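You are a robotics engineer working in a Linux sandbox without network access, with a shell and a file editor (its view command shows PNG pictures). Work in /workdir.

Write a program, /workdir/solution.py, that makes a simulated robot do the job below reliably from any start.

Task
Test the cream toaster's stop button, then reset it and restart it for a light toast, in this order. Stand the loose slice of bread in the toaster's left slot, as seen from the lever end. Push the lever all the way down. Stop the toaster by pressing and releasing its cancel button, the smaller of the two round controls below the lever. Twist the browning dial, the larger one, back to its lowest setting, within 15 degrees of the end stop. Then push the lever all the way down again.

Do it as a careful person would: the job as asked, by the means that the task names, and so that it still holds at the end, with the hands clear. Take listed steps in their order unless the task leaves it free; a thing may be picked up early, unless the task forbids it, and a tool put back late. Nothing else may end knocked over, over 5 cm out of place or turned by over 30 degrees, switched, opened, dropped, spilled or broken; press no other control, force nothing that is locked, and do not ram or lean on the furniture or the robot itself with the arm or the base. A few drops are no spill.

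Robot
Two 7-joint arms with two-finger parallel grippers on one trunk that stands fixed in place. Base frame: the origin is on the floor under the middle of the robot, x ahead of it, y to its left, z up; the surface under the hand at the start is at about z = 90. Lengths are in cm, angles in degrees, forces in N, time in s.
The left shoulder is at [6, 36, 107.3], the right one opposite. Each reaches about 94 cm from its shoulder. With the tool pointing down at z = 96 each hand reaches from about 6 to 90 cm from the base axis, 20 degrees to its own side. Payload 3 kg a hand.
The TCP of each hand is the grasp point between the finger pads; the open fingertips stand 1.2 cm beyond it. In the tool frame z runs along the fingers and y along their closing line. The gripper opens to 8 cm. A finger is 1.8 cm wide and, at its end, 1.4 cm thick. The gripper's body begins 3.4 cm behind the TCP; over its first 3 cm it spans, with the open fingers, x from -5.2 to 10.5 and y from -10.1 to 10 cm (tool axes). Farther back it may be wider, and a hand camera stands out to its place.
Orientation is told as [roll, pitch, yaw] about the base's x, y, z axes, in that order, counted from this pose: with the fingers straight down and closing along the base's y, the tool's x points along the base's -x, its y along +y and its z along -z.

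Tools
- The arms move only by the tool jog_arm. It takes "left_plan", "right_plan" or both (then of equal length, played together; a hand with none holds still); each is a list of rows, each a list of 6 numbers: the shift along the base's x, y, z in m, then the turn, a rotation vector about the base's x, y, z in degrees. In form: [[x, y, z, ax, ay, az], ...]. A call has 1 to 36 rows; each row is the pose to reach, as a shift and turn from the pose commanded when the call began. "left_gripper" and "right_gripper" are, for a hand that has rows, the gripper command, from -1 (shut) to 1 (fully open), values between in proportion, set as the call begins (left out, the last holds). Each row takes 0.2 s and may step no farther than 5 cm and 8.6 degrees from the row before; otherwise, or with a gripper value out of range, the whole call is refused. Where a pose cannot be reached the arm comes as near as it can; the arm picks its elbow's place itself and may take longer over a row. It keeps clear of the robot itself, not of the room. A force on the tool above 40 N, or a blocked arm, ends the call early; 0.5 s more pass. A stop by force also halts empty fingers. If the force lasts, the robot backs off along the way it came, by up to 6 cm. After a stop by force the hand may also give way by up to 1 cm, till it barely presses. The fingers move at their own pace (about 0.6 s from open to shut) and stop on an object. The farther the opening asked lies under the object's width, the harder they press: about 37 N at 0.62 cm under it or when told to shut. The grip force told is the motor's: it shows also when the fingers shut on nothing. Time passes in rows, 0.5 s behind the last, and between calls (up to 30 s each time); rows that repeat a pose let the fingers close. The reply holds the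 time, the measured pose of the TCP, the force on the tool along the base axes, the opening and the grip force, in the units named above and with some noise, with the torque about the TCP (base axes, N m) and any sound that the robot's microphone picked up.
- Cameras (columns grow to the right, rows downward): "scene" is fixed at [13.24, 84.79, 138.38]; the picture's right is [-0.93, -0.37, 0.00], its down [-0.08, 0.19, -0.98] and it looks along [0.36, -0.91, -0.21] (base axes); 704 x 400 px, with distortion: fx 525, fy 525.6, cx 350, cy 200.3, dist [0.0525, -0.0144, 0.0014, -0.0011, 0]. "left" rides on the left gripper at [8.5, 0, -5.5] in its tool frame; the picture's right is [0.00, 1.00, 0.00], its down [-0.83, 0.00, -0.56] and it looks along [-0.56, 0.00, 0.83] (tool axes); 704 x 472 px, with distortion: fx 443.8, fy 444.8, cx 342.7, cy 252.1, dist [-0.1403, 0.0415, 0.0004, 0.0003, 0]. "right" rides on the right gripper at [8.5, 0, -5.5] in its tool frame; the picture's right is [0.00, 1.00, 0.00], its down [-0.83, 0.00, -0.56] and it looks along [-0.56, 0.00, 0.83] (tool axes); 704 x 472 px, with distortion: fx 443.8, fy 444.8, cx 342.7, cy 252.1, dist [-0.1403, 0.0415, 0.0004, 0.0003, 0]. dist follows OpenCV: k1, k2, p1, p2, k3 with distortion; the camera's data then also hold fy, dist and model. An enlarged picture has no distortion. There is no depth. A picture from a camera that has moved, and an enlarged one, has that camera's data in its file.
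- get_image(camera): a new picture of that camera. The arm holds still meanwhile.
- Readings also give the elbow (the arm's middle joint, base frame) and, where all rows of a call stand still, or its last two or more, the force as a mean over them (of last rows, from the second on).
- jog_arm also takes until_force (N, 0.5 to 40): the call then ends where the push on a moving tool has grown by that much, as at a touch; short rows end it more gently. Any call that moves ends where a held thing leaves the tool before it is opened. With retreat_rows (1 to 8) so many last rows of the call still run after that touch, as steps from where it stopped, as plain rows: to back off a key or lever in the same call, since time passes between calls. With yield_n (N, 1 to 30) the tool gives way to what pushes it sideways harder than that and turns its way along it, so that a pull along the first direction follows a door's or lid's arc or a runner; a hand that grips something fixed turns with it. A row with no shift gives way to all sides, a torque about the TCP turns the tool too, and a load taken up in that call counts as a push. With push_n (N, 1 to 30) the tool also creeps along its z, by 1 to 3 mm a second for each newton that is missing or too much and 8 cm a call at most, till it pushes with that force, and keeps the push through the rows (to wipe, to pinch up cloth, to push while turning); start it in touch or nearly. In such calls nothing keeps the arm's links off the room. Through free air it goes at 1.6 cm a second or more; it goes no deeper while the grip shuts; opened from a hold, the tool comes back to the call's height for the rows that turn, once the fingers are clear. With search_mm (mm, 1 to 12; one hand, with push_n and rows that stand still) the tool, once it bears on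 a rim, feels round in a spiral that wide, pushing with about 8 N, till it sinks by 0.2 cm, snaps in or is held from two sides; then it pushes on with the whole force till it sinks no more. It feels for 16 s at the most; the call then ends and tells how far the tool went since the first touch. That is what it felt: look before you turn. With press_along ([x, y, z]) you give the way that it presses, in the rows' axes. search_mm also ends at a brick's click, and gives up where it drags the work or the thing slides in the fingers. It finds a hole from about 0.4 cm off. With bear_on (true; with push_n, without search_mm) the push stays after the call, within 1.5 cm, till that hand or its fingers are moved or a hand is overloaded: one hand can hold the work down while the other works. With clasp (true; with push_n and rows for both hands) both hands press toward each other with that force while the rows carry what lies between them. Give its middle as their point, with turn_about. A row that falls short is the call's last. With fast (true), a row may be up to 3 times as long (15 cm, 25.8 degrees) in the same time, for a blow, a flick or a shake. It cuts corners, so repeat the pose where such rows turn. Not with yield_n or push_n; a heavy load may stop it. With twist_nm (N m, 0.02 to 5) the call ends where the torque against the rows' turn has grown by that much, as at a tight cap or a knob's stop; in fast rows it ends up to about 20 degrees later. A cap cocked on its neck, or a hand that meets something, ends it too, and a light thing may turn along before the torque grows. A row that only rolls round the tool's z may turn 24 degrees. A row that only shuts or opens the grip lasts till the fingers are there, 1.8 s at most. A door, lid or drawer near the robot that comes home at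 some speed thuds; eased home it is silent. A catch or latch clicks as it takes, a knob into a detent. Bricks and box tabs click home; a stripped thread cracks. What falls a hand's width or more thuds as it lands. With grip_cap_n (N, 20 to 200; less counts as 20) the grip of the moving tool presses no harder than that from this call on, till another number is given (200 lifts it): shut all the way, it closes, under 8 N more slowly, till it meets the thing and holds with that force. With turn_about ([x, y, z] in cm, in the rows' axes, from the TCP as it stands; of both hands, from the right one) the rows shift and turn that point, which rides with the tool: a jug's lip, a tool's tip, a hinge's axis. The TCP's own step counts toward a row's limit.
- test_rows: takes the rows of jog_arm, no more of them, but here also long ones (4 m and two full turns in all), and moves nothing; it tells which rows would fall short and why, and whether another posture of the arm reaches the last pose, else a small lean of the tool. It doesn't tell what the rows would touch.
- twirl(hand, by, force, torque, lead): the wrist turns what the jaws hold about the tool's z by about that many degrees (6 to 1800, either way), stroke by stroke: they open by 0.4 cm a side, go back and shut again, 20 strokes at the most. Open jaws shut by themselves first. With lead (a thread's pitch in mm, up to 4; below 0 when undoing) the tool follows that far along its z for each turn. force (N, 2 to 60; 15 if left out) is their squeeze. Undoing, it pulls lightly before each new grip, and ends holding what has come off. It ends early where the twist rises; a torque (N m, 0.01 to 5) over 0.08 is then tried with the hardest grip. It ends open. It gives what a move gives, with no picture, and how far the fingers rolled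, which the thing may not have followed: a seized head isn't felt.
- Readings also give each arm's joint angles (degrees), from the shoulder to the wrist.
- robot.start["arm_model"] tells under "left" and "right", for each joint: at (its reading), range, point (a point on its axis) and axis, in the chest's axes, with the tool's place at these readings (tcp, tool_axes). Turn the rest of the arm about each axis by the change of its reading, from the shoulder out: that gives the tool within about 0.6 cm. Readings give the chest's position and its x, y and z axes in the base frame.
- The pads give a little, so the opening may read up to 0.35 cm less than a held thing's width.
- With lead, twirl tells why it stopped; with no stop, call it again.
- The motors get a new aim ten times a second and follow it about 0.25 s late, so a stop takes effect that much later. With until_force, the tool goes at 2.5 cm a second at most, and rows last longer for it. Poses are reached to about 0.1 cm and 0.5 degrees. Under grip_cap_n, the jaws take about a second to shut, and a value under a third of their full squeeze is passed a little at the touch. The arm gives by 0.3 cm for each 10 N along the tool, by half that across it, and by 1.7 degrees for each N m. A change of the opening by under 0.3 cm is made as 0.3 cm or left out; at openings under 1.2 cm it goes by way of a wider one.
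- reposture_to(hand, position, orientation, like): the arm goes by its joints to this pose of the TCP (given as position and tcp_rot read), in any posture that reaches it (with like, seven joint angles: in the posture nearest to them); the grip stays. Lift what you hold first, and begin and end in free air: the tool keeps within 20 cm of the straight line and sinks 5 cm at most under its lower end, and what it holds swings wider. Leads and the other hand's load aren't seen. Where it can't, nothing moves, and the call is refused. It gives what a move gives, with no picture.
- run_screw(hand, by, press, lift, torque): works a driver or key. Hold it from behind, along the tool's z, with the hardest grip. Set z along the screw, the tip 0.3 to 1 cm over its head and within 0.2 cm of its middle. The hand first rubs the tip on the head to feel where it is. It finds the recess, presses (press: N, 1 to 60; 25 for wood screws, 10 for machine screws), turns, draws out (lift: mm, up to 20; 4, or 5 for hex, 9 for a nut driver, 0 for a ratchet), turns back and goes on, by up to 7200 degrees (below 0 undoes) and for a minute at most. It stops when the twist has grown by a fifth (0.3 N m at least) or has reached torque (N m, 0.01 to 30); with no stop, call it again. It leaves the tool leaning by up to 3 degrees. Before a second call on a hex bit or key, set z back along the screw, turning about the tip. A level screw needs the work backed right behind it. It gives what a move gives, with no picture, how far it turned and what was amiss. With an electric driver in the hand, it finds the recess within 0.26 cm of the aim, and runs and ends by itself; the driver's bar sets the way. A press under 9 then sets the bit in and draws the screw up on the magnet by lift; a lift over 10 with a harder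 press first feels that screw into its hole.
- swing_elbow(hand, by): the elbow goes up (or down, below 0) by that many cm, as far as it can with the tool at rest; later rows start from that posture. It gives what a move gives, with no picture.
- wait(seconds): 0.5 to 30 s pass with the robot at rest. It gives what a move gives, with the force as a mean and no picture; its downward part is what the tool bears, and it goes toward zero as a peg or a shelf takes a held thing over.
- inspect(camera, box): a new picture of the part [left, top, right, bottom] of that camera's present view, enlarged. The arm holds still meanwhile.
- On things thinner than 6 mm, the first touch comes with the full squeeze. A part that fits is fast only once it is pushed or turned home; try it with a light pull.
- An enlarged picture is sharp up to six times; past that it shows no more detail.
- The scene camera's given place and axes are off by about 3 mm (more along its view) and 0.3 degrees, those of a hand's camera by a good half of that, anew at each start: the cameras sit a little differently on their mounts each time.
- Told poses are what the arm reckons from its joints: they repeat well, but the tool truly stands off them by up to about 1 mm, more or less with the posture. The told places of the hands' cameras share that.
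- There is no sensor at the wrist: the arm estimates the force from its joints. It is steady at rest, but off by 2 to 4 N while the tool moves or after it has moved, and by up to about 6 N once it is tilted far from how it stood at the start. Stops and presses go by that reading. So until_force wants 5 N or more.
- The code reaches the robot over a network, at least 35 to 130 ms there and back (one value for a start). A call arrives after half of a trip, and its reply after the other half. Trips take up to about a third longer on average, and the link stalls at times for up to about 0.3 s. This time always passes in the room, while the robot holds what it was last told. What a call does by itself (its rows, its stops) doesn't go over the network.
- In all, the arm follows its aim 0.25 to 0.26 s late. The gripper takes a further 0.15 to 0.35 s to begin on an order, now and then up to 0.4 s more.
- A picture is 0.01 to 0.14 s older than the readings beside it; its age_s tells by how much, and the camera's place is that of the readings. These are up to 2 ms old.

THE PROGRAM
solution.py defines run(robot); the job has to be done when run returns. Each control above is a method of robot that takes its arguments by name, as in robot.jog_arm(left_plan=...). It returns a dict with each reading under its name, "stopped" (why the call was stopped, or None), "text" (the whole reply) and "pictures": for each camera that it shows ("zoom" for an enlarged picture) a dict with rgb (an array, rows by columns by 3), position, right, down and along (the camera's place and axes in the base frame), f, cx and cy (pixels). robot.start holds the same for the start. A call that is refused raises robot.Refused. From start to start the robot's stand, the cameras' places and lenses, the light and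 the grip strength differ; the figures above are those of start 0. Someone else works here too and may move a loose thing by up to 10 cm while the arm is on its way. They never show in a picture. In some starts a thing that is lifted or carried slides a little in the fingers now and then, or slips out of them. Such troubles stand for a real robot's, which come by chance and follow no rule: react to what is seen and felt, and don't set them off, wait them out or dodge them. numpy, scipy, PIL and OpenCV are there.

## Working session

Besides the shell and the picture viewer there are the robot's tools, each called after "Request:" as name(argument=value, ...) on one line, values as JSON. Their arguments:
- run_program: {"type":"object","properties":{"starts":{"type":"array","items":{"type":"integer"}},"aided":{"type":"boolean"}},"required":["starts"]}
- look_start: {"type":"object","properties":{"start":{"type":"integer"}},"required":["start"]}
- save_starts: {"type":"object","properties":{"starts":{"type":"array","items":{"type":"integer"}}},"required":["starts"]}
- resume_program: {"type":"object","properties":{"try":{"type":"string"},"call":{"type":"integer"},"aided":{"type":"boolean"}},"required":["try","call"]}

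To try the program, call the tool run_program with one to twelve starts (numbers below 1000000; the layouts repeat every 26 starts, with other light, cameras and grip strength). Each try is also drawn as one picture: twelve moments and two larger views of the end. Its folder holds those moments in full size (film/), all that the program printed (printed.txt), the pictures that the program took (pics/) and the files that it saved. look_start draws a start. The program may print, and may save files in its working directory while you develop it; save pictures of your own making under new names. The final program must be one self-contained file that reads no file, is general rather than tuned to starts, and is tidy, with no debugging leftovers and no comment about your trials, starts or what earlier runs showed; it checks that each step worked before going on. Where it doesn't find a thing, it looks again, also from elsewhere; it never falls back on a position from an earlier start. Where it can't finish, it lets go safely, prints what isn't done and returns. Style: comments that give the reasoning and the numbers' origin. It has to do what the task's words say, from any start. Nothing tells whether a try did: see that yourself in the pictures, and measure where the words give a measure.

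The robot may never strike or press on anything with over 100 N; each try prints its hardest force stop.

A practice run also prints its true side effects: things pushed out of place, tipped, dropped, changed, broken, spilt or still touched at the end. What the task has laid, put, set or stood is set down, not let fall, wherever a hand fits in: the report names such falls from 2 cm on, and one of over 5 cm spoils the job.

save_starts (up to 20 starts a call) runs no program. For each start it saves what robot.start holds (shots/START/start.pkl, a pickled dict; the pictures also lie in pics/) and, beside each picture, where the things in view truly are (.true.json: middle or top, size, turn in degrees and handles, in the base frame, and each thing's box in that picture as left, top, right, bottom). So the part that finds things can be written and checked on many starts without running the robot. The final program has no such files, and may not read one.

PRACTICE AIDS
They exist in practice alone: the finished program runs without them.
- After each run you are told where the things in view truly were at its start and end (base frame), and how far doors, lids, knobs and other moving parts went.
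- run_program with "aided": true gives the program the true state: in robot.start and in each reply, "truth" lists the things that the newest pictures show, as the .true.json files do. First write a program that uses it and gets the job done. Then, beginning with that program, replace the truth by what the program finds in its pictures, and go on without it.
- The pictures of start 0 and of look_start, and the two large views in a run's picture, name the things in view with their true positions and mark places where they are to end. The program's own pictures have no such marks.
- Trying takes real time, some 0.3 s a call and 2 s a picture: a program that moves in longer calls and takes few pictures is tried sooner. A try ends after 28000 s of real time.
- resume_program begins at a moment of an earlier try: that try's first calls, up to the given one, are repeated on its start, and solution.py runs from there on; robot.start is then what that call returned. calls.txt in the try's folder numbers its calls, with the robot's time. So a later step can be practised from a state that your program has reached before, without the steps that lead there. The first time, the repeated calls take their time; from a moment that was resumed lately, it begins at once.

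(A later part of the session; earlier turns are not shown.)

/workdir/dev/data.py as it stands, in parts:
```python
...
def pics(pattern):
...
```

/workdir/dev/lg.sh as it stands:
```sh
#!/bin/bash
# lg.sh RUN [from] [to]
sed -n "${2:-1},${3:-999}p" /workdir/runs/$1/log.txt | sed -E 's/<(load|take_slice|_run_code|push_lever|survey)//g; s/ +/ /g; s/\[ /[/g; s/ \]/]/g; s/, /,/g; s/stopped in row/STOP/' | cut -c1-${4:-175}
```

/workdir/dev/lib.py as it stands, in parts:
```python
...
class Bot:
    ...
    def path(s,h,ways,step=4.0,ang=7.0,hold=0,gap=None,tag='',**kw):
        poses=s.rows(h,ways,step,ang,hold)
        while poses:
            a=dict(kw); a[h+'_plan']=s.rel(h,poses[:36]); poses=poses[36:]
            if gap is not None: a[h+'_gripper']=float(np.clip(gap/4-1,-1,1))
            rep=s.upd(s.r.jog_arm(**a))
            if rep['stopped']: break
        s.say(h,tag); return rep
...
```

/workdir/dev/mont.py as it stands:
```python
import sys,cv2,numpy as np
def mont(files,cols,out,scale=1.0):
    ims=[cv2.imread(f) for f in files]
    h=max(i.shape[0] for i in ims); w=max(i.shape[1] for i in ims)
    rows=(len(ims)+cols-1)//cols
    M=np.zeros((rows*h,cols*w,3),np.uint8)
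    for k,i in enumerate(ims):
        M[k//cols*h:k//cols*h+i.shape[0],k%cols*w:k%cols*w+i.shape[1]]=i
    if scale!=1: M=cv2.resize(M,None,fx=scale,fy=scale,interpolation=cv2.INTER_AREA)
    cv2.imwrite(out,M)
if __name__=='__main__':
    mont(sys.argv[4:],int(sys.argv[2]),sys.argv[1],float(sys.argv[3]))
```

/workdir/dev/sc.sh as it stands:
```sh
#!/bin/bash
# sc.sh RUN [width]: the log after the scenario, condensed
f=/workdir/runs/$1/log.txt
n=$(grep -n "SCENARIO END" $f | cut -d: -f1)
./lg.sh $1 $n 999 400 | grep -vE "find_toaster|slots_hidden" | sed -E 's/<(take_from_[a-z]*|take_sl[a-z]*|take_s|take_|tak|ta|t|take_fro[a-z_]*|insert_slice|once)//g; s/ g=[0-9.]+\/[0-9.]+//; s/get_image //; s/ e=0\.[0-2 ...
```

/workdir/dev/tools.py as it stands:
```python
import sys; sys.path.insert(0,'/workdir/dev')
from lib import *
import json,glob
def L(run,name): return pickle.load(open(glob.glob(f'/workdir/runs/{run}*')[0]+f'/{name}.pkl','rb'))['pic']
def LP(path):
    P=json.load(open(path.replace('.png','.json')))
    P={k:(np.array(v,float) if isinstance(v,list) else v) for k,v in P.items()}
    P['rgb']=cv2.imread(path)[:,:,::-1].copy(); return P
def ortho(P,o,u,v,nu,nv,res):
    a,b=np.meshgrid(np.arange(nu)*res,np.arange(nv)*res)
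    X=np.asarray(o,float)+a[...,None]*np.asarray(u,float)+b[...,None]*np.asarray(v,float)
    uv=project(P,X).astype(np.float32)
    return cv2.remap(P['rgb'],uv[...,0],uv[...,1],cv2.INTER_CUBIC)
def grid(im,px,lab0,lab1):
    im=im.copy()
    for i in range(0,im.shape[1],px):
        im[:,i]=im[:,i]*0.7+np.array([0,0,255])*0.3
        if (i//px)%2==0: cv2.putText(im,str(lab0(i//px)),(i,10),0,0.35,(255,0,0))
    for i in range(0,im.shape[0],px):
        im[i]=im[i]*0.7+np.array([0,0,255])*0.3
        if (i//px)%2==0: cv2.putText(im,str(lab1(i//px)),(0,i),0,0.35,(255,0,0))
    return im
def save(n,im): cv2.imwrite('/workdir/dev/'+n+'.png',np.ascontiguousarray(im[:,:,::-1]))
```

Request:
run_program(starts=[18,19,21,22,24,25,26,27,29,30,32,35], aided=true)

```text
start 18: the program ran to its end; ended at 237 s after 106 calls; force stops 0; side effects: toaster lever was not taken as far as it goes; picture: runs/020_start18/film.png
truly, at the start (base frame, cm): slice of bread middle [57.9, -30.1, 91.7]; toaster lever middle [83.1, -5.0, 102.6], slid to -0.0 (shut 0.0, open 7.6); toaster cancel button middle [72.5, -2.0, 93.8], slid to -0.0 (shut 0.0, open 0.2); toaster browning dial middle [72.2, -8.0, 93.8], turned to 100.0 degrees (shut 0.0, open 250.0); pie plate middle [58.0, -30.0, 91.2], turned -90.0 degrees; kernel cup middle [56.4, 20.2, 93.0], turned -120.0 degrees
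truly, at the end (base frame, cm): slice of bread middle [83.9, -2.9, 107.4]; toaster lever middle [83.1, -5.0, 102.6], slid to -0.0 (shut 0.0, open 7.6); toaster cancel button middle [72.5, -2.0, 93.8], slid to -0.0 (shut 0.0, open 0.2); toaster browning dial middle [72.2, -8.0, 93.8], turned to 100.0 degrees (shut 0.0, open 250.0); toaster middle [86.2, -5.0, 99.5], turned -90.0 degrees
truly, parts that move: toaster lever slides from 0 (shut) to 76 (open) mm: -0 at the start, -0 to -0 on the way, -0 at the end; toaster cancel button slides from 0 (shut) to 2 (open) mm: -0 at the start, -0 to -0 on the way, -0 at the end; toaster browning dial turns from 0 (shut) to 250 (open) degrees: 100 at the start, 100 to 100 on the way, 100 at the end; popper hood turns from 0 (shut) to 105 (open) degrees: -0 at the start, -0 to -0 on the way, -0 at the end; pan cupboard drawer slides from 0 (shut) to 374 (open) mm: 0 at the start, 0 to 0 on the way, 0 at the end; citrus press lever turns from 0 (shut) to 80 (open) degrees: -0 at the start, -0 to -0 on the way, -0 at the end
Stopped the slice was not found

start 19: the program ran to its end; ended at 303 s after 125 calls; force stops 0; side effects: toaster lever was not taken as far as it goes; picture: runs/020_start19/film.png
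truly, at the start (base frame, cm): slice of bread middle [57.9, -35.0, 91.7]; toaster lever middle [83.1, -10.0, 102.6], slid to -0.0 (shut 0.0, open 7.6); toaster cancel button middle [72.5, -7.0, 93.8], slid to -0.0 (shut 0.0, open 0.2); toaster browning dial middle [72.2, -13.0, 93.8], turned to 100.0 degrees (shut 0.0, open 250.0); kernel cup middle [56.4, 15.2, 93.0], turned -120.0 degrees; popper hood middle [89.6, 40.0, 117.5], turned to -0.0 degrees (shut 0.0, open 105.0); pie plate middle [58.0, -35.0, 91.2], turned -90.0 degrees; popcorn bowl middle [68.0, 40.0, 95.0], turned -90.0 degrees; popper switch middle [84.8, 34.3, 95.0], slid to -0.0 (shut 0.0, open 0.2)
truly, at the end (base frame, cm): slice of bread middle [84.2, -7.9, 107.5]; toaster lever middle [83.1, -10.0, 102.6], slid to -0.0 (shut 0.0, open 7.6); toaster cancel button middle [72.5, -7.0, 93.8], slid to -0.0 (shut 0.0, open 0.2); toaster browning dial middle [72.2, -13.0, 93.8], turned to 100.0 degrees (shut 0.0, open 250.0); toaster middle [86.2, -10.0, 99.5], turned -90.0 degrees; kernel cup middle [56.4, 15.2, 93.0], turned -120.0 degrees; popper hood middle [89.6, 40.0, 117.5], turned to -0.0 degrees (shut 0.0, open 105.0); toaster plug middle [105.8, -25.0, 107.0], turned -90.0 degrees; pie plate middle [58.0, -35.0, 91.2], turned -90.0 degrees
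truly, parts that move: toaster lever slides from 0 (shut) to 76 (open) mm: -0 at the start, -0 to -0 on the way, -0 at the end; toaster cancel button slides from 0 (shut) to 2 (open) mm: -0 at the start, -0 to -0 on the way, -0 at the end; toaster browning dial turns from 0 (shut) to 250 (open) degrees: 100 at the start, 100 to 100 on the way, 100 at the end; popper hood turns from 0 (shut) to 105 (open) degrees: -0 at the start, -0 to -0 on the way, -0 at the end; popper switch slides from 0 (shut) to 2 (open) mm: -0 at the start, -0 to -0 on the way, -0 at the end; pan cupboard drawer slides from 0 (shut) to 374 (open) mm: 0 at the start, 0 to 0 on the way, 0 at the end; jar cupboard drawer slides from 0 (shut) to 374 (open) mm: 0 at the start, 0 to 0 on the way, 0 at the end
Stopped the slice did not get into the slot

start 21: the program ran to its end; ended at 241 s after 106 calls; force stops 0; side effects: toaster lever was not taken as far as it goes; picture: runs/020_start21/film.png
truly, at the start (base frame, cm): slice of bread middle [57.9, -35.1, 91.7]; toaster lever middle [83.1, -10.0, 102.6], slid to -0.0 (shut 0.0, open 7.6); toaster cancel button middle [72.5, -7.0, 93.8], slid to -0.0 (shut 0.0, open 0.2); toaster browning dial middle [72.2, -13.0, 93.8], turned to 100.0 degrees (shut 0.0, open 250.0); pie plate middle [58.0, -35.0, 91.2], turned -90.0 degrees; kernel cup middle [56.4, 15.2, 93.0], turned -120.0 degrees
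truly, at the end (base frame, cm): slice of bread middle [83.8, -7.7, 107.4]; toaster lever middle [83.1, -10.0, 102.6], slid to -0.0 (shut 0.0, open 7.6); toaster cancel button middle [72.5, -7.0, 93.8], slid to -0.0 (shut 0.0, open 0.2); toaster browning dial middle [72.2, -13.0, 93.8], turned to 100.0 degrees (shut 0.0, open 250.0); kernel cup middle [56.4, 15.2, 93.0], turned -120.0 degrees; popper hood middle [89.6, 40.0, 117.5], turned to -0.0 degrees (shut 0.0, open 105.0); toaster middle [86.2, -10.0, 99.5], turned -90.0 degrees
truly, parts that move: toaster lever slides from 0 (shut) to 76 (open) mm: -0 at the start, -0 to -0 on the way, -0 at the end; toaster cancel button slides from 0 (shut) to 2 (open) mm: -0 at the start, -0 to -0 on the way, -0 at the end; toaster browning dial turns from 0 (shut) to 250 (open) degrees: 100 at the start, 100 to 100 on the way, 100 at the end; popper hood turns from 0 (shut) to 105 (open) degrees: -0 at the start, -0 to -0 on the way, -0 at the end; pan cupboard drawer slides from 0 (shut) to 374 (open) mm: 0 at the start, 0 to 0 on the way, 0 at the end
Stopped the slice was not found

start 22: the program ran to its end; ended at 238 s after 100 calls; force stops 0; side effects: toaster lever was not taken as far as it goes; picture: runs/020_start22/film.png
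truly, at the start (base frame, cm): slice of bread middle [57.9, -35.0, 91.7]; toaster lever middle [83.1, -10.0, 102.6], slid to -0.0 (shut 0.0, open 7.6); toaster cancel button middle [72.5, -7.0, 93.8], slid to -0.0 (shut 0.0, open 0.2); toaster browning dial middle [72.2, -13.0, 93.8], turned to 100.0 degrees (shut 0.0, open 250.0); pie plate middle [58.0, -35.0, 91.2], turned -90.0 degrees; kernel cup middle [56.4, 15.2, 93.0], turned -120.0 degrees
truly, at the end (base frame, cm): slice of bread middle [84.6, -7.3, 107.0]; toaster lever middle [83.1, -10.0, 102.6], slid to -0.0 (shut 0.0, open 7.6); toaster cancel button middle [72.5, -7.0, 93.8], slid to -0.0 (shut 0.0, open 0.2); toaster browning dial middle [72.2, -13.0, 93.8], turned to 100.0 degrees (shut 0.0, open 250.0); toaster middle [86.2, -10.0, 99.5], turned -90.0 degrees; toaster plug middle [105.8, -25.0, 107.0], turned -90.0 degrees; toaster cord middle [103.1, -20.9, 93.7]; pie plate middle [58.0, -35.0, 91.2], turned -90.0 degrees
truly, parts that move: toaster lever slides from 0 (shut) to 76 (open) mm: -0 at the start, -0 to -0 on the way, -0 at the end; toaster cancel button slides from 0 (shut) to 2 (open) mm: -0 at the start, -0 to -0 on the way, -0 at the end; toaster browning dial turns from 0 (shut) to 250 (open) degrees: 100 at the start, 100 to 100 on the way, 100 at the end; popper hood turns from 0 (shut) to 105 (open) degrees: -0 at the start, -0 to -0 on the way, -0 at the end; jar cupboard drawer slides from 0 (shut) to 374 (open) mm: 0 at the start, 0 to 0 on the way, 0 at the end; pan cupboard drawer slides from 0 (shut) to 374 (open) mm: 0 at the start, 0 to 0 on the way, 0 at the end
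loaded

start 24: the program ran to its end; ended at 190 s after 85 calls; force stops 0; side effects: toaster lever was not taken as far as it goes; picture: runs/020_start24/film.png
truly, at the start (base frame, cm): slice of bread middle [57.9, -35.1, 91.7]; toaster lever middle [83.1, -10.0, 102.6], slid to -0.0 (shut 0.0, open 7.6); toaster cancel button middle [72.5, -7.0, 93.8], slid to -0.0 (shut 0.0, open 0.2); toaster browning dial middle [72.2, -13.0, 93.8], turned to 100.0 degrees (shut 0.0, open 250.0); kernel cup middle [56.4, 15.2, 93.0], turned -120.0 degrees; pie plate middle [58.0, -35.0, 91.2], turned -90.0 degrees; popcorn bowl middle [68.0, 40.0, 95.0], turned -90.0 degrees; popper hood middle [89.6, 40.0, 117.5], turned to -0.0 degrees (shut 0.0, open 105.0)
truly, at the end (base frame, cm): slice of bread middle [84.9, -6.6, 107.4]; toaster lever middle [83.1, -10.0, 102.6], slid to -0.0 (shut 0.0, open 7.6); toaster cancel button middle [72.5, -7.0, 93.8], slid to -0.0 (shut 0.0, open 0.2); toaster browning dial middle [72.2, -13.0, 93.8], turned to 100.0 degrees (shut 0.0, open 250.0); toaster middle [86.2, -10.0, 99.5], turned -90.0 degrees; toaster plug middle [105.8, -25.0, 107.0], turned -90.0 degrees; kernel cup middle [56.4, 15.2, 93.0], turned -120.0 degrees; popper hood middle [89.6, 40.0, 117.5], turned to -0.0 degrees (shut 0.0, open 105.0); toaster cord middle [103.1, -21.0, 93.7]; pie plate middle [58.0, -35.3, 91.2], turned -91.0 degrees
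truly, parts that move: toaster lever slides from 0 (shut) to 76 (open) mm: -0 at the start, -0 to -0 on the way, -0 at the end; toaster cancel button slides from 0 (shut) to 2 (open) mm: -0 at the start, -0 to -0 on the way, -0 at the end; toaster browning dial turns from 0 (shut) to 250 (open) degrees: 100 at the start, 100 to 100 on the way, 100 at the end; popper hood turns from 0 (shut) to 105 (open) degrees: -0 at the start, -0 to -0 on the way, -0 at the end; pan cupboard drawer slides from 0 (shut) to 374 (open) mm: 0 at the start, 0 to 0 on the way, 0 at the end
loaded

start 25: the program ran to its end; ended at 215 s after 90 calls; force stops 0; side effects: toaster lever was not taken as far as it goes; picture: runs/020_start25/film.png
truly, at the start (base frame, cm): slice of bread middle [57.9, -35.1, 91.7]; toaster lever middle [83.1, -10.0, 102.6], slid to -0.0 (shut 0.0, open 7.6); toaster cancel button middle [72.5, -7.0, 93.8], slid to -0.0 (shut 0.0, open 0.2); toaster browning dial middle [72.2, -13.0, 93.8], turned to 100.0 degrees (shut 0.0, open 250.0); kernel cup middle [56.4, 15.2, 93.0], turned -120.0 degrees; pie plate middle [58.0, -35.0, 91.2], turned -90.0 degrees
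truly, at the end (base frame, cm): slice of bread middle [49.3, -49.1, 90.7]; toaster lever middle [83.1, -10.0, 102.6], slid to -0.0 (shut 0.0, open 7.6); toaster cancel button middle [72.5, -7.0, 93.8], slid to -0.0 (shut 0.0, open 0.2); toaster browning dial middle [72.2, -13.0, 93.8], turned to 100.0 degrees (shut 0.0, open 250.0); juice glass middle [35.0, -69.0, 94.8], turned -90.0 degrees; pie plate middle [59.0, -33.8, 91.2], turned -111.0 degrees; popper hood middle [89.6, 40.0, 117.5], turned to -0.0 degrees (shut 0.0, open 105.0); toaster middle [86.2, -10.0, 99.5], turned -90.0 degrees
truly, parts that move: toaster lever slides from 0 (shut) to 76 (open) mm: -0 at the start, -0 to -0 on the way, -0 at the end; toaster cancel button slides from 0 (shut) to 2 (open) mm: -0 at the start, -0 to -0 on the way, -0 at the end; toaster browning dial turns from 0 (shut) to 250 (open) degrees: 100 at the start, 100 to 100 on the way, 100 at the end; popper hood turns from 0 (shut) to 105 (open) degrees: -0 at the start, -0 to -0 on the way, -0 at the end; pan cupboard drawer slides from 0 (shut) to 374 (open) mm: 0 at the start, 0 to 0 on the way, 0 at the end; jar cupboard drawer slides from 0 (shut) to 374 (open) mm: 0 at the start, 0 to 0 on the way, 0 at the end
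Stopped the right arm did not get through (out of reach)

start 26: the program ran to its end; ended at 167 s after 76 calls; force stops 0; side effects: toaster lever was not taken as far as it goes; picture: runs/020_start26/film.png
truly, at the start (base frame, cm): slice of bread middle [52.9, -40.1, 91.7]; toaster lever middle [78.1, -15.0, 102.6], slid to -0.0 (shut 0.0, open 7.6); toaster cancel button middle [67.5, -12.0, 93.8], slid to -0.0 (shut 0.0, open 0.2); toaster browning dial middle [67.1, -18.0, 93.8], turned to 100.0 degrees (shut 0.0, open 250.0); kernel cup middle [51.4, 10.2, 93.0], turned -120.0 degrees; pie plate middle [53.0, -40.0, 91.2], turned -90.0 degrees; popper hood middle [84.6, 35.0, 117.5], turned to -0.0 degrees (shut 0.0, open 105.0); popcorn bowl middle [63.0, 35.0, 95.0], turned -90.0 degrees
truly, at the end (base frame, cm): slice of bread middle [78.8, -12.9, 107.5]; toaster lever middle [78.1, -15.0, 102.6], slid to -0.0 (shut 0.0, open 7.6); toaster cancel button middle [67.5, -12.0, 93.8], slid to -0.0 (shut 0.0, open 0.2); toaster browning dial middle [67.1, -18.0, 93.8], turned to 100.0 degrees (shut 0.0, open 250.0); kernel cup middle [51.4, 10.2, 93.0], turned -120.0 degrees; toaster middle [81.2, -15.0, 99.5], turned -90.0 degrees; popcorn bowl middle [63.0, 35.0, 95.0], turned -90.0 degrees
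truly, parts that move: toaster lever slides from 0 (shut) to 76 (open) mm: -0 at the start, -0 to -0 on the way, -0 at the end; toaster cancel button slides from 0 (shut) to 2 (open) mm: -0 at the start, -0 to -0 on the way, -0 at the end; toaster browning dial turns from 0 (shut) to 250 (open) degrees: 100 at the start, 100 to 100 on the way, 100 at the end; popper hood turns from 0 (shut) to 105 (open) degrees: -0 at the start, -0 to -0 on the way, -0 at the end; pan cupboard drawer slides from 0 (shut) to 374 (open) mm: 0 at the start, 0 to 0 on the way, 0 at the end; jar cupboard drawer slides from 0 (shut) to 374 (open) mm: 0 at the start, 0 to 0 on the way, 0 at the end
Stopped the right arm did not get through (out of reach)

start 27: the program crashed; ended at 119 s after 56 calls; force stops 0; side effects: toaster lever was not taken as far as it goes; picture: runs/020_start27/film.png
truly, at the start (base frame, cm): slice of bread middle [57.9, -30.0, 91.7]; toaster lever middle [83.1, -5.0, 102.6], slid to -0.0 (shut 0.0, open 7.6); toaster cancel button middle [72.5, -2.0, 93.8], slid to -0.0 (shut 0.0, open 0.2); toaster browning dial middle [72.2, -8.0, 93.8], turned to 100.0 degrees (shut 0.0, open 250.0); kernel cup middle [56.4, 20.2, 93.0], turned -120.0 degrees; popper hood middle [89.6, 45.0, 117.5], turned to -0.0 degrees (shut 0.0, open 105.0); popcorn bowl middle [68.0, 45.0, 95.0], turned -90.0 degrees; toaster middle [86.2, -5.0, 99.5], turned -90.0 degrees; pie plate middle [58.0, -30.0, 91.2], turned -90.0 degrees
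truly, at the end (base frame, cm): slice of bread middle [47.4, -45.7, 90.6]; toaster lever middle [83.1, -5.0, 102.6], slid to -0.0 (shut 0.0, open 7.6); toaster cancel button middle [72.5, -2.0, 93.8], slid to -0.0 (shut 0.0, open 0.2); toaster browning dial middle [72.2, -8.0, 93.8], turned to 100.0 degrees (shut 0.0, open 250.0); juice glass middle [35.0, -64.0, 94.8], turned -90.0 degrees; pie plate middle [58.0, -30.0, 91.2], turned -90.0 degrees; popper hood middle [89.6, 45.0, 117.5], turned to -0.0 degrees (shut 0.0, open 105.0); toaster middle [86.2, -5.0, 99.5], turned -90.0 degrees; bag of bread middle [87.7, -45.2, 96.3], turned -80.0 degrees
truly, parts that move: toaster lever slides from 0 (shut) to 76 (open) mm: -0 at the start, -0 to -0 on the way, -0 at the end; toaster cancel button slides from 0 (shut) to 2 (open) mm: -0 at the start, -0 to -0 on the way, -0 at the end; toaster browning dial turns from 0 (shut) to 250 (open) degrees: 100 at the start, 100 to 100 on the way, 100 at the end; popper hood turns from 0 (shut) to 105 (open) degrees: -0 at the start, -0 to -0 on the way, -0 at the end; pan cupboard drawer slides from 0 (shut) to 374 (open) mm: 0 at the start, 0 to 0 on the way, 0 at the end
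Stopped the right arm did not get through (out of reach)
Traceback (most recent call last):
  File "solution.py", line 936, in run
    job.load()
    ~~~~~~~~^^
  File "solution.py", line 772, in load
    self.take_slice()
    ~~~~~~~~~~~~~~~^^
  File "solution.py", line 701, in take_slice
    self.take_from_counter(bread)
    ~~~~~~~~~~~~~~~~~~~~~~^^^^^^^
  File "solution.py", line 692, in take_from_counter
    self.scoop_slice(bread, way, -0.3)
    ~~~~~~~~~~~~~~~~^^^^^^^^^^^^^^^^^^
  File "solution.py", line 657, in scoop_slice
    self.right.travel(*lift, step=1.0, swing=4)
    ~~~~~~~~~~~~~~~~~^^^^^^^^^^^^^^^^^^^^^^^^^^
  File "solution.py", line 449, in travel
    raise Trouble(f"the {self.side} arm did not get through ({stopped or 'out of reach'})")
<run_path>.Trouble: the right arm did not get through (out of reach)

During handling of the above exception, another exception occurred:

Traceback (most recent call last):
  File "solution.py", line 990, in run
    _run(robot)
    ~~~~^^^^^^^
  File "solution.py", line 940, in run
    job.let_go()
    ~~~~~~~~~~^^
  File "solution.py", line 868, in let_go
    self.put_back()
    ~~~~~~~~~~~~~^^
  File "solution.py", line 711, in put_back
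    self.right.travel((above, self.right.axes), way_back[0], step=2.5, swing=5)
    ~~~~~~~~~~~~~~~~~^^^^^^^^^^^^^^^^^^^^^^^^^^^^^^^^^^^^^^^^^^^^^^^^^^^^^^^^^^
  File "solution.py", line 449, in travel
    raise Trouble(f"the {self.side} arm did not get through ({stopped or 'out of reach'})")
<run_path>.Trouble: the right arm did not get through (out of reach)

start 29: the program ran to its end; ended at 168 s after 78 calls; force stops 0; side effects: toaster lever was not taken as far as it goes; picture: runs/020_start29/film.png
truly, at the start (base frame, cm): slice of bread middle [52.9, -40.1, 91.7]; toaster lever middle [78.1, -15.0, 102.6], slid to -0.0 (shut 0.0, open 7.6); toaster cancel button middle [67.5, -12.0, 93.8], slid to -0.0 (shut 0.0, open 0.2); toaster browning dial middle [67.1, -18.0, 93.8], turned to 100.0 degrees (shut 0.0, open 250.0); kernel cup middle [51.4, 10.2, 93.0], turned -120.0 degrees; pie plate middle [53.0, -40.0, 91.2], turned -90.0 degrees
truly, at the end (base frame, cm): slice of bread middle [78.9, -12.9, 107.4]; toaster lever middle [78.1, -15.0, 102.6], slid to -0.0 (shut 0.0, open 7.6); toaster cancel button middle [67.5, -12.0, 93.8], slid to -0.0 (shut 0.0, open 0.2); toaster browning dial middle [67.1, -18.0, 93.8], turned to 100.0 degrees (shut 0.0, open 250.0); kernel cup middle [51.4, 10.2, 93.0], turned -120.0 degrees; popper hood middle [84.6, 35.0, 117.5], turned to -0.0 degrees (shut 0.0, open 105.0); toaster middle [81.2, -15.0, 99.5], turned -90.0 degrees
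truly, parts that move: toaster lever slides from 0 (shut) to 76 (open) mm: -0 at the start, -0 to -0 on the way, -0 at the end; toaster cancel button slides from 0 (shut) to 2 (open) mm: -0 at the start, -0 to -0 on the way, -0 at the end; toaster browning dial turns from 0 (shut) to 250 (open) degrees: 100 at the start, 100 to 100 on the way, 100 at the end; popper hood turns from 0 (shut) to 105 (open) degrees: -0 at the start, -0 to -0 on the way, -0 at the end; pan cupboard drawer slides from 0 (shut) to 374 (open) mm: 0 at the start, 0 to 0 on the way, 0 at the end
Stopped the right arm did not get through (out of reach)

start 30: the program ran to its end; ended at 165 s after 77 calls; force stops 0; side effects: toaster lever was not taken as far as it goes; picture: runs/020_start30/film.png
truly, at the start (base frame, cm): slice of bread middle [57.9, -30.0, 91.7]; toaster lever middle [83.1, -5.0, 102.6], slid to -0.0 (shut 0.0, open 7.6); toaster cancel button middle [72.5, -2.0, 93.8], slid to -0.0 (shut 0.0, open 0.2); toaster browning dial middle [72.2, -8.0, 93.8], turned to 100.0 degrees (shut 0.0, open 250.0); kernel cup middle [56.4, 20.2, 93.0], turned -120.0 degrees; pie plate middle [58.0, -30.0, 91.2], turned -90.0 degrees
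truly, at the end (base frame, cm): slice of bread middle [84.2, -3.0, 107.5]; toaster lever middle [83.1, -5.0, 102.6], slid to -0.0 (shut 0.0, open 7.6); toaster cancel button middle [72.5, -2.0, 93.8], slid to -0.0 (shut 0.0, open 0.2); toaster browning dial middle [72.2, -8.0, 93.8], turned to 100.0 degrees (shut 0.0, open 250.0); kernel cup middle [56.4, 20.2, 93.0], turned -120.0 degrees; toaster middle [86.2, -5.0, 99.5], turned -90.0 degrees; popper hood middle [89.6, 45.0, 117.5], turned to -0.0 degrees (shut 0.0, open 105.0)
truly, parts that move: toaster lever slides from 0 (shut) to 76 (open) mm: -0 at the start, -0 to -0 on the way, -0 at the end; toaster cancel button slides from 0 (shut) to 2 (open) mm: -0 at the start, -0 to -0 on the way, -0 at the end; toaster browning dial turns from 0 (shut) to 250 (open) degrees: 100 at the start, 100 to 100 on the way, 100 at the end; popper hood turns from 0 (shut) to 105 (open) degrees: -0 at the start, -0 to -0 on the way, -0 at the end; pan cupboard drawer slides from 0 (shut) to 374 (open) mm: 0 at the start, 0 to 0 on the way, 0 at the end; citrus press lever turns from 0 (shut) to 80 (open) degrees: -0 at the start, -0 to -0 on the way, -0 at the end
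Stopped the slice was not found

start 32: the program ran to its end; ended at 169 s after 80 calls; force stops 0; side effects: toaster lever was not taken as far as it goes; picture: runs/020_start32/film.png
truly, at the start (base frame, cm): slice of bread middle [52.9, -40.1, 91.7]; toaster lever middle [78.1, -15.0, 102.6], slid to -0.0 (shut 0.0, open 7.6); toaster cancel button middle [67.5, -12.0, 93.8], slid to -0.0 (shut 0.0, open 0.2); toaster browning dial middle [67.1, -18.0, 93.8], turned to 100.0 degrees (shut 0.0, open 250.0); kernel cup middle [51.4, 10.2, 93.0], turned -120.0 degrees; pie plate middle [53.0, -40.0, 91.2], turned -90.0 degrees; toaster middle [81.2, -15.0, 99.5], turned -90.0 degrees
truly, at the end (base frame, cm): slice of bread middle [79.0, -12.9, 107.5]; toaster lever middle [78.1, -15.0, 102.6], slid to -0.0 (shut 0.0, open 7.6); toaster cancel button middle [67.5, -12.0, 93.8], slid to -0.0 (shut 0.0, open 0.2); toaster browning dial middle [67.1, -18.0, 93.8], turned to 100.0 degrees (shut 0.0, open 250.0); kernel cup middle [51.4, 10.2, 93.0], turned -120.0 degrees; toaster middle [81.2, -15.0, 99.5], turned -90.0 degrees
truly, parts that move: toaster lever slides from 0 (shut) to 76 (open) mm: -0 at the start, -0 to -0 on the way, -0 at the end; toaster cancel button slides from 0 (shut) to 2 (open) mm: -0 at the start, -0 to -0 on the way, -0 at the end; toaster browning dial turns from 0 (shut) to 250 (open) degrees: 100 at the start, 100 to 100 on the way, 100 at the end; popper hood turns from 0 (shut) to 105 (open) degrees: -0 at the start, -0 to -0 on the way, -0 at the end; pan cupboard drawer slides from 0 (shut) to 374 (open) mm: 0 at the start, 0 to 0 on the way, 0 at the end; jar cupboard drawer slides from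 0 (shut) to 374 (open) mm: 0 at the start, 0 to 0 on the way, 0 at the end
Stopped the right arm did not get through (out of reach)

start 35: the program ran to its end; ended at 165 s after 75 calls; force stops 0; side effects: toaster lever was not taken as far as it goes; picture: runs/020_start35/film.png
truly, at the start (base frame, cm): slice of bread middle [52.9, -40.0, 91.7]; toaster lever middle [78.1, -15.0, 102.6], slid to -0.0 (shut 0.0, open 7.6); toaster cancel button middle [67.5, -12.0, 93.8], slid to -0.0 (shut 0.0, open 0.2); toaster browning dial middle [67.2, -18.0, 93.8], turned to 100.0 degrees (shut 0.0, open 250.0); kernel cup middle [51.4, 10.2, 93.0], turned -120.0 degrees; pie plate middle [53.0, -40.0, 91.2], turned -90.0 degrees
truly, at the end (base frame, cm): slice of bread middle [79.0, -12.9, 107.5]; toaster lever middle [78.1, -15.0, 102.6], slid to -0.0 (shut 0.0, open 7.6); toaster cancel button middle [67.5, -12.0, 93.8], slid to -0.0 (shut 0.0, open 0.2); toaster browning dial middle [67.2, -18.0, 93.8], turned to 100.0 degrees (shut 0.0, open 250.0); kernel cup middle [51.4, 10.2, 93.0], turned -120.0 degrees; toaster middle [81.2, -15.0, 99.5], turned -90.0 degrees
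truly, parts that move: toaster lever slides from 0 (shut) to 76 (open) mm: -0 at the start, -0 to -0 on the way, -0 at the end; toaster cancel button slides from 0 (shut) to 2 (open) mm: -0 at the start, -0 to -0 on the way, -0 at the end; toaster browning dial turns from 0 (shut) to 250 (open) degrees: 100 at the start, 100 to 100 on the way, 100 at the end; popper hood turns from 0 (shut) to 105 (open) degrees: -0 at the start, -0 to -0 on the way, -0 at the end; pan cupboard drawer slides from 0 (shut) to 374 (open) mm: 0 at the start, 0 to 0 on the way, 0 at the end
Stopped the right arm did not get through (out of reach)
```

```bash
cd /workdir/dev; for s in 18 19 21 22 24 26 29 30 32 35; do echo "$s: $(grep -E 'slots_hidden' ../runs/020_start$s/log.txt | tr -s ' ' | tr '\n' ' ') $(grep -A1 'inspect' ../runs/020_start$s/log.txt | grep 'q=0' | cut -c15-110 | tr -s ' ')"; done; ./sc.sh 020_start35 170 's/ F=\[[-0-9.,]*\]//' | tail -42; python3 - <<'EOF'
import sys; sys.path.insert(0,'.')
import data,cv2,numpy as np
ims=[]
for d in data.pics('020_*'):
    if any(a.startswith('slots_hidden') for a in d['after']) and '107.' in d['line']:
        im=cv2.imread(d['file'])[130:400,150:570].copy(); cv2.putText(im,d['run'][-2:]+' '+d['after'][-1][12:30],(2,14),0,0.5,(0,0,255)); ims.append(im)
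ims=ims[:9]; ims+=[ims[0]*0]*(-len(ims)%3)
cv2.imwrite('m1.png',np.vstack([np.hstack(ims[i:i+3]) for i in range(0,len(ims),3)]))
EOF
```

```text
18:  slots_hidden [0.0, 0.0]  slots_hidden [0.0, 0.0]  slots_hidden [10.75, 11.25]   q=0.48 mid=[ 2.31 -0.06 4.58] n=[ 0.09 0.97 -0.21] x=[-0.62 -0.11 -0.77] det=1
19:  slots_hidden [0.0, 0.0]  slots_hidden [0.0, 0.0]  slots_hidden [0.0, 0.0]  slots_hidden [10.5, 12.25]   q=0.50 mid=[ 3.66 -0.03 5.7 ] n=[ 0.12 0.98 -0.14] x=[0.65 0.02 0.76] det=1
21:  slots_hidden [0.0, 0.0]  slots_hidden [0.0, 0.0]  slots_hidden [10.75, 11.0]   q=0.53 mid=[2.46 0.04 4.73] n=[ 0.1 0.98 -0.16] x=[-0.62 -0.07 -0.79] det=1
22:  slots_hidden [0.0, 0.0]  slots_hidden [0.0, 0.0]  slots_hidden [12.0, 0.0]   q=0.49 mid=[ 1.91 -0.08 4.03] n=[ 0.07 0.99 -0.14] x=[ 0.79 -0.14 -0.6 ] det=1
24:  slots_hidden [0.0, 0.0]  slots_hidden [12.5, 0.0]   q=0.31 mid=[ 2.26 -0.02 4.53] n=[ 0.14 0.95 -0.28] x=[0.52 0.17 0.83] det=-1
 q=0.36 mid=[ 2.38 -0.2 4.64] n=[ 0.14 0.95 -0.27] x=[0.53 0.15 0.83] det=-1
26:  slots_hidden [0.0, 0.0]  slots_hidden [10.5, 12.0]   q=0.54 mid=[ 2.81 -0.19 4.43] n=[ 0.02 0.99 -0.11] x=[0.64 0.07 0.76] det=1
29:  slots_hidden [0.0, 0.0]  slots_hidden [10.25, 12.25]   q=0.52 mid=[2.54 0.16 4.51] n=[ 0.11 0.98 -0.15] x=[0.6 0.06 0.8 ] det=1
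30:  slots_hidden [0.0, 0.0]  slots_hidden [10.5, 12.25]   q=0.49 mid=[ 2.77 -0.07 4.96] n=[ 0.11 0.98 -0.17] x=[0.6 0.07 0.8 ] det=1
32:  slots_hidden [0.0, 0.0]  slots_hidden [10.5, 12.25]   q=0.51 mid=[ 2.64 -0.21 4.77] n=[ 0.06 0.99 -0.14] x=[0.61 0.08 0.79] det=1
35:  slots_hidden [0.0, 0.0]  slots_hidden [10.5, 12.25]   q=0.50 mid=[ 2.71 -0.15 4.53] n=[ 0.07 0.98 -0.17] x=[0.6 0.09 0.8 ] det=1
t=100.0 draw_slice r p=[41.84 -18.32 95.38] r=[-0.1,-10.1,30.0] q=[28,-18,-2,161,0,27,-4] 
t=102.5 look_down r p=[42.97 -18.32 112.74] r=[0.3,12.0,0.2] q=[21,-19,2,129,6,81,21] 
 PIC 14 right ([42.4,-18.2,90.6],91.3)
 FS q=0.70 mid=[42.39 -18.22 90.56] n=[-0.06 -0. 1.] x=[0.93 0.36 0.06]
 find_plate None
t=107.8 scoop_slicee r p=[36.4 -20.75 100.17] r=[42.1,0.2,-103.9] q=[-13,-85,82,174,74,44,100] 
 PIC 15 right ([42.4,-18.2,90.6],91.3)
 shift_in 0.18
t=112.2 scoop_slicee r p=[36.37 -20.62 91.11] r=[42.0,0.1,-103.7] q=[-18,-78,105,171,98,34,97] 
t=114.7 scoop_slicee r p=[39.69 -19.43 92.95] r=[41.9,0.1,-103.6] q=[-26,-80,100,166,96,36,92] 
t=115.9 scoop_slicee r p=[39.4 -19.32 92.59] r=[41.8,-0.4,-103.6] q=[-26,-80,100,166,96,36,93] 
t=118.1 grip<scoop_slice r p=[39.41 -19.31 92.59] r=[41.8,-0.4,-103.6] q=[-26,-80,100,166,96,36,93] 
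t=122.7 scoop_slicee r p=[43.13 -17.81 104.59] r=[0.3,-35.4,-69.2] q=[-46,-74,74,140,36,71,67] 
t=124.5 scoop_slicee r p=[43.11 -17.9 118.04] r=[0.1,-34.8,-69.0] q=[-49,-71,60,128,25,84,62] 
 PIC 16 left ([43.4,-18.6,112.8],118.8)
t=130.6 measure_held<loa r p=[59.73 -16.88 121.92] r=[-0.1,-44.2,44.2] q=[-11,-18,26,128,48,37,-59] 
 PIC 17 inspect left ([60.7,-15.8,116.9],122.8)
t=133.7 measure_held<loa r p=[59.67 -16.84 121.98] r=[-0.7,-43.7,-0.1] q=[-41,-33,57,130,25,28,4] 
 PIC 18 inspect left ([61.0,-16.8,116.9],122.9)
 FS q=0.50 mid=[2.71 -0.15 4.53] n=[0.07 0.98 -0.17] x=[0.6 0.09 0.8]
t=138.4 insert_slice r p=[78.02 -12.3 121.35] r=[0.8,-44.2,-11.9] q=[-10,21,38,87,-51,46,60] 
 PIC 19 left ([79.4,-12.5,116.3],122.3)
 shift_in 0.35
t=143.2 insert_slice r p=[78.57 -12.25 112.93] r=[0.0,-37.0,-9.9] q=[-10,27,38,89,-51,46,59] 
t=145.6 grip r p=[78.57 -12.24 112.93] r=[0.0,-37.0,-9.4] q=[-11,27,38,89,-51,45,59] 
t=147.8 insert_slice r p=[69.8 -12.34 117.96] r=[-0.3,-44.1,-0.5] q=[-20,5,42,112,-41,28,52] 
 PIC 20 left ([79.0,-12.9,107.5],113.0)
t=151.5 look_down r p=[43.42 -18.09 112.96] r=[0.2,11.9,-0.2] q=[-14,-22,32,128,15,84,12] 
 PIC 21 right ([79.0,-12.9,107.5],113.0)
 FS q=0.25 mid=[33.88 -25.16 90.48] n=[0.01 -0.16 0.99] x=[-1. 0. 0.01]
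t=154.1 look_down r p=[35.17 -25.22 112.75] r=[-0.2,12.3,0.3] q=[-12,-41,24,143,16,89,2] 
 PIC 22 right ([79.0,-12.9,107.5],113.0)
 FS None
t=156.5 survey r p=[42. -30.02 130.02] r=[0.0,-0.1,-0.3] q=[-17,-34,17,116,10,97,-1] 
 PIC 23 right ([79.0,-12.9,107.5],113.0)
 FS None
t=159.9 survey r p=[41.99 -10.07 129.98] r=[0.2,0.2,0.1] q=[-14,-25,37,104,15,96,22] 
 PIC 24 right ([79.0,-12.9,107.5],113.0)
 FS q=0.26 mid=[44.48 9.32 90.64] n=[-0.06 -0.13 0.99] x=[0. -0.99 -0.13]
t=162.6 look_down r p=[43.84 0.01 121.08] e=12.58 r=[0.1,6.3,-0.1] q=[-14,-7,52,102,10,87,37] 
t=164.4 grip<let_go r p=[43.85 -0.03 121.11] r=[0.2,6.2,-0.1] q=[-14,-7,52,102,10,87,37] 
t=165.2 let_go r p=[43.98 -0.02 121.64] e=7.46 r=[0.2,6.1,-0.1] q=[-14,-7,52,101,9,88,38] 
```

View /workdir/dev/m1.png

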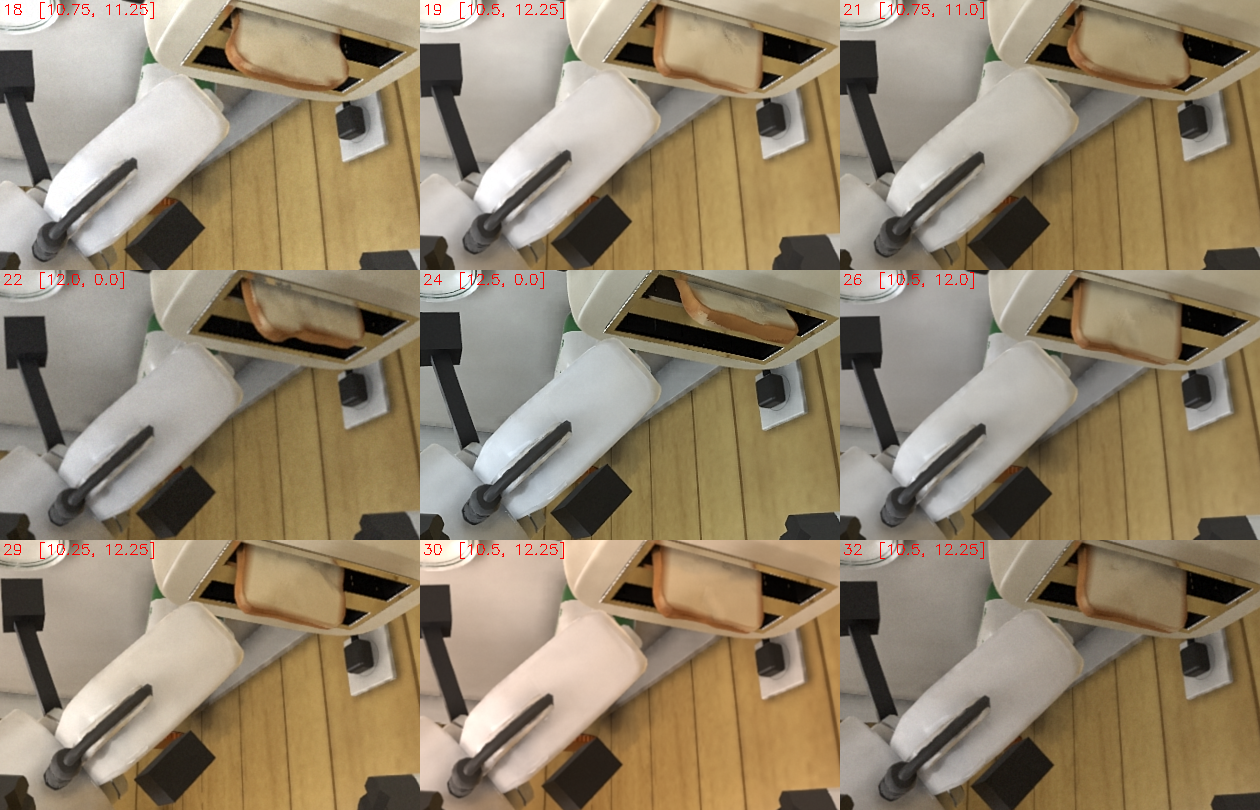

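```bash
cd /workdir/dev; for s in 25 27; do echo "== $s"; ./sc.sh 020_start$s 170 's/ F=\[[-0-9.,]*\]//' | grep -E "scoop|let_go|put_back|PIC.*right" | tail -17; done;  for s in 19 22 18; do echo "== $s"; ./sc.sh 020_start$s 120 's/ F=.*q=\[[-0-9.,]*\]//' | grep -E "scoop|FS|shift|PIC.*left" | grep -v inspect | sed -n '4,36p' | cut -c1-75 | paste - - | column -t -s $'\t'; done
```

```text
== 25
t=154.7 put_back r p=[43.41 -49.79 98.82] r=[41.6,0.1,-103.8] q=[17,-26,-27,173,45,-18,44] 
 PIC 20 right ([51.1,-49.6,90.7],91.3)
 PIC 21 right ([51.1,-49.6,90.7],91.3)
 PIC 22 right ([47.5,-49.7,90.6],91.3)
t=184.9 scoop_slicee r p=[41.39 -52.08 99.97] r=[42.0,0.1,-105.1] q=[14,-30,-24,171,66,-16,23] 
 PIC 23 right ([47.5,-49.7,90.6],91.3)
t=187.7 scoop_slicee r p=[41.47 -52.11 94.99] e=3.87 r=[41.6,0.2,-105.0] q=[47,-33,-63,174,46,-33,31] 
t=189.1 scoop_slicee r p=[42.5 -51.85 93.82] e=2.59 r=[41.4,0.0,-105.1] q=[52,-27,-70,174,35,-33,42] 
t=192.3 scoop_slicee r p=[44.29 -50.86 92.58] r=[41.3,-0.2,-105.2] q=[52,-8,-75,174,2,-32,77] 
t=194.5 grip<scoop_slice r p=[44.3 -50.79 92.57] r=[41.5,0.3,-105.2] q=[53,-9,-77,174,1,-33,78] 
t=196.9 scoop_slicee r p=[46.66 -49.98 98.23] e=6.52 r=[36.1,-9.2,-100.9] q=[-15,-13,14,161,75,-10,19] 
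t=201.3 put_back<let_go r p=[48.1 -49.44 117.99] r=[-0.3,-34.9,-70.1] q=[-66,-50,48,142,12,51,42] 
t=206.8 put_back<let_go r p=[46.17 -50.09 95.12] r=[42.2,-0.2,-105.5] q=[35,-12,-52,172,14,-28,71] 
t=209.6 grip<put_back<let_go r p=[46.16 -50.14 95.12] r=[42.2,-0.2,-105.5] q=[35,-12,-52,172,14,-28,71] 
t=211.0 put_back<let_go r p=[42.89 -49.18 98.82] r=[42.2,-0.1,-105.4] q=[21,-26,-27,174,52,-21,41] 
t=212.8 grip<let_go r p=[42.9 -49.19 98.8] r=[42.2,-0.1,-105.4] q=[21,-26,-27,174,52,-21,41] 
t=214.9 let_go r p=[37.72 -47.77 104.73] r=[42.2,-0.2,-105.4] q=[19,-41,-18,162,120,-26,-26] 
== 27
t=64.9 put_back r p=[57.71 -34.49 118.01] r=[0.1,-35.1,-5.6] q=[6,-24,-3,140,-12,30,16] 
t=69.9 put_back r p=[57.66 -36.52 97.82] r=[42.0,0.1,-40.6] q=[32,-3,-37,142,69,34,-22] 
t=71.7 grip<put_back r p=[57.66 -36.55 97.82] r=[41.9,0.1,-40.7] q=[32,-3,-37,142,69,34,-22] 
t=73.1 put_back r p=[55.48 -39.04 101.54] r=[41.9,0.1,-40.6] q=[28,-12,-37,145,55,35,-14] 
 PIC 10 right ([51.1,-43.8,90.7],91.3)
 PIC 11 right ([51.1,-43.8,90.7],91.3)
 PIC 12 right ([51.1,-43.8,90.7],91.3)
 PIC 13 right ([51.1,-43.8,90.7],91.3)
 PIC 14 right ([47.4,-45.7,90.6],91.3)
t=106.9 scoop_slicee r p=[41.29 -47.82 100.11] r=[42.1,0.1,-106.2] q=[10,-30,-10,174,70,-17,32] 
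 PIC 15 right ([47.4,-45.7,90.6],91.3)
t=108.7 scoop_slicee r p=[41.39 -47.82 97.73] e=6.60 r=[42.1,0.1,-106.5] q=[44,-32,-44,174,63,-33,31] 
t=109.9 scoop_slicee r p=[41.99 -47.74 96.81] e=4.88 r=[41.6,0.0,-106.6] q=[46,-29,-48,174,58,-33,35] 
t=112.2 scoop_slicee r p=[42.97 -47.44 95.68] e=3.51 r=[41.1,0.0,-106.5] q=[50,-25,-53,174,51,-33,43] 
t=114.4 grip<scoop_slice r p=[42.97 -47.44 95.67] r=[41.1,0.0,-106.5] q=[50,-25,-53,174,51,-33,43] 
t=117.7 scoop_slicee r p=[45.78 -46.48 103.55] e=4.25 r=[24.8,-20.2,-93.4] q=[-10,-9,11,136,144,-33,-63] 
t=118.8 put_back<let_go r p=[45.72 -46.47 105.91] e=12.14 r=[25.3,-20.2,-93.6] q=[-46,-14,40,132,164,-33,-84] 
== 19
== 22
== 18bash: column: command not found
bash: column: command not found
bash: column: command not found
```

```bash
cd /workdir/dev; for s in 19 22 18; do echo "== $s"; ./sc.sh 020_start$s 120 's/ F=.*q=\[[-0-9.,]*\]//' | grep -E "scoop|FS|PIC.*left" | grep -v inspect | sed -n '5,30p' | sed -E 's/ n=.*//; s/scoop_slicee? r //; s/ PIC [0-9]+ //' | cut -c1-75 | paste - - ; done; python3 mont.py m1.png 4 0.45 $(ls ../runs/020_start19/pics/*zoom.png | sed -n '3,4p')  $(ls ../runs/020_start22/pics/*zoom.png | sed -n '3,4p') $(ls ../runs/020_start18/pics/*zoom.png | sed -n '3,4p') $(ls ../runs/020_start24/pics/*zoom.png | sed -n '3,4p')
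```

```text
== 19
 FS q=0.67 mid=[56.02 -51.54 90.64]	 FS q=0.69 mid=[47.42 -51.34 90.72]
t=115.3 p=[41.35 -53.65 100.14] r=[41.9,-0.1,-105.1] 	t=119.0 p=[41.42 -53.73 93.84] e=2.72 r=[41.7,-0.1,-105.0] 
t=120.6 p=[43.17 -53.14 92.16] e=1.86 r=[41.4,0.3,-105.3] 	t=122.8 p=[44.37 -52.3 92.65] r=[42.1,0.1,-105.2] 
t=125.0 grip<p=[44.37 -52.3 92.65] r=[42.1,0.1,-105.2] 	t=129.8 p=[48.11 -51. 104.57] r=[-0.2,-35.1,-70.4] 
t=131.6 p=[48.17 -50.91 118.04] r=[0.0,-35.1,-69.9] 	left ([50.7,-50.9,90.7],91.3)
 FS None	left ([50.7,-50.9,90.7],91.3)
 FS q=0.68 mid=[50.71 -50.94 90.61]	 FS q=0.68 mid=[47.59 -50.71 90.7]
t=187.0 p=[41.46 -52.96 100.16] r=[42.0,0.2,-105.0] 	t=190.2 p=[41.68 -53.14 94.24] e=3.12 r=[41.9,0.2,-104.9] 
t=192.1 p=[43.38 -52.48 92.32] e=1.75 r=[41.4,0.0,-105.0] 	t=194.1 p=[44.5 -51.74 92.68] r=[41.8,0.2,-105.1] 
t=196.3 grip<p=[44.5 -51.75 92.68] r=[41.8,0.2,-105.1] 	t=201.1 p=[48.23 -50.38 104.62] r=[0.4,-35.2,-70.2] 
t=202.9 p=[48.31 -50.45 118.08] r=[-0.1,-35.1,-69.8] 	left ([50.8,-50.2,90.7],91.3)
 FS None	left ([50.8,-50.2,90.7],91.3)
 FS q=0.68 mid=[50.77 -50.26 90.66]	 FS q=0.69 mid=[47.45 -50.81 90.72]
== 22
 FS q=0.70 mid=[56.13 -54.18 90.46]	 FS q=0.71 mid=[47.47 -50.71 90.65]
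t=110.9 p=[41.41 -53.14 100.09] r=[42.0,-0.2,-104.4] 	t=114.3 p=[41.54 -53.16 94.23] e=3.11 r=[42.1,-0.2,-104.3] 
t=116.6 p=[43.76 -52.24 91.62] e=1.71 r=[40.9,0.1,-104.0] 	t=118.6 p=[44.39 -51.81 92.63] r=[41.8,0.2,-104.6] 
t=120.8 grip<p=[44.4 -51.8 92.62] r=[41.8,0.2,-104.5] 	t=125.5 p=[48.08 -50.38 104.58] r=[0.3,-35.1,-69.6] 
t=127.3 p=[48.16 -50.43 118.13] r=[-0.4,-34.9,-69.1] 	left ([48.6,-50.8,111.2],117.5)
 FS None	left ([69.7,-24.5,90.7],91.3)
 FS None	 FS q=0.49 mid=[69.08 -24.57 90.96]
 FS q=0.71 mid=[69.44 -24.44 91.05]	 FS q=0.72 mid=[46.62 -18.14 91.16]
t=197.8 p=[41.39 -20.09 100.14] r=[42.0,-0.1,-105.7] 	t=202.2 p=[41.42 -20.02 91.13] r=[42.0,0.1,-106.0] 
t=204.6 p=[44.75 -18.85 92.95] r=[41.9,0.2,-106.0] 	t=205.8 p=[44.49 -18.81 92.56] r=[42.1,-0.3,-105.9] 
t=208.0 grip<p=[44.47 -18.79 92.57] r=[42.1,-0.4,-105.9] 	t=212.7 p=[48.26 -17.58 104.56] r=[-0.2,-34.7,-71.1] 
t=214.5 p=[48.19 -17.51 117.99] r=[0.0,-35.0,-70.7] 	left ([48.6,-18.4,113.5],119.3)
 FS q=0.49 mid=[1.91 -0.08 4.03]	left ([84.5,-7.3,115.5],120.9)
== 18
 FS q=0.44 mid=[58.93 -10.93 90.53]	 FS q=0.47 mid=[58.88 -10.94 90.62]
 FS q=0.43 mid=[47.37 -14.51 90.49]	t=105.3 p=[41.3 -17.02 100.09] r=[41.5,0.6,-104.2] 
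t=109.7 p=[41.35 -16.92 91.08] r=[42.2,-0.3,-104.0] 	t=112.1 p=[44.72 -15.7 92.93] r=[41.9,0.1,-104.1] 
t=113.3 p=[44.32 -15.64 92.61] r=[41.9,0.0,-103.6] 	t=115.2 grip<p=[44.32 -15.63 92.62] r=[41.9,0.0,-103.6] STOP 6 (right hand)
t=119.8 p=[48.08 -14.14 104.61] r=[-0.2,-35.1,-69.0] 	t=121.6 p=[48.04 -14.24 118.02] r=[0.1,-34.8,-68.9] 
left ([48.3,-14.9,112.8],118.9)	 FS None
left ([55.4,-12.2,90.7],91.5)	 FS q=0.67 mid=[55.23 -12.33 90.66]
 FS q=0.69 mid=[55.22 -12.31 90.71]	 FS q=0.70 mid=[47.54 -14.28 90.78]
t=177.7 p=[41.45 -16.52 100.09] r=[42.2,0.2,-105.9] 	t=182.2 p=[41.34 -16.52 91.1] r=[42.1,0.1,-105.8] 
t=184.8 p=[44.78 -15.39 92.97] r=[41.6,-0.1,-105.9] 	t=186.0 p=[44.43 -15.25 92.59] r=[42.1,0.1,-105.9] 
t=188.2 grip<p=[44.42 -15.25 92.59] r=[42.3,-0.3,-105.9] 	t=192.9 p=[48.19 -13.97 104.58] r=[0.2,-35.0,-71.4] 
t=194.7 p=[48.15 -13.91 118.02] r=[0.2,-34.9,-71.4] 	left ([48.5,-14.7,112.7],118.8)
 FS q=0.48 mid=[2.31 -0.06 4.58]	left ([84.5,-2.7,115.7],121.8)
```

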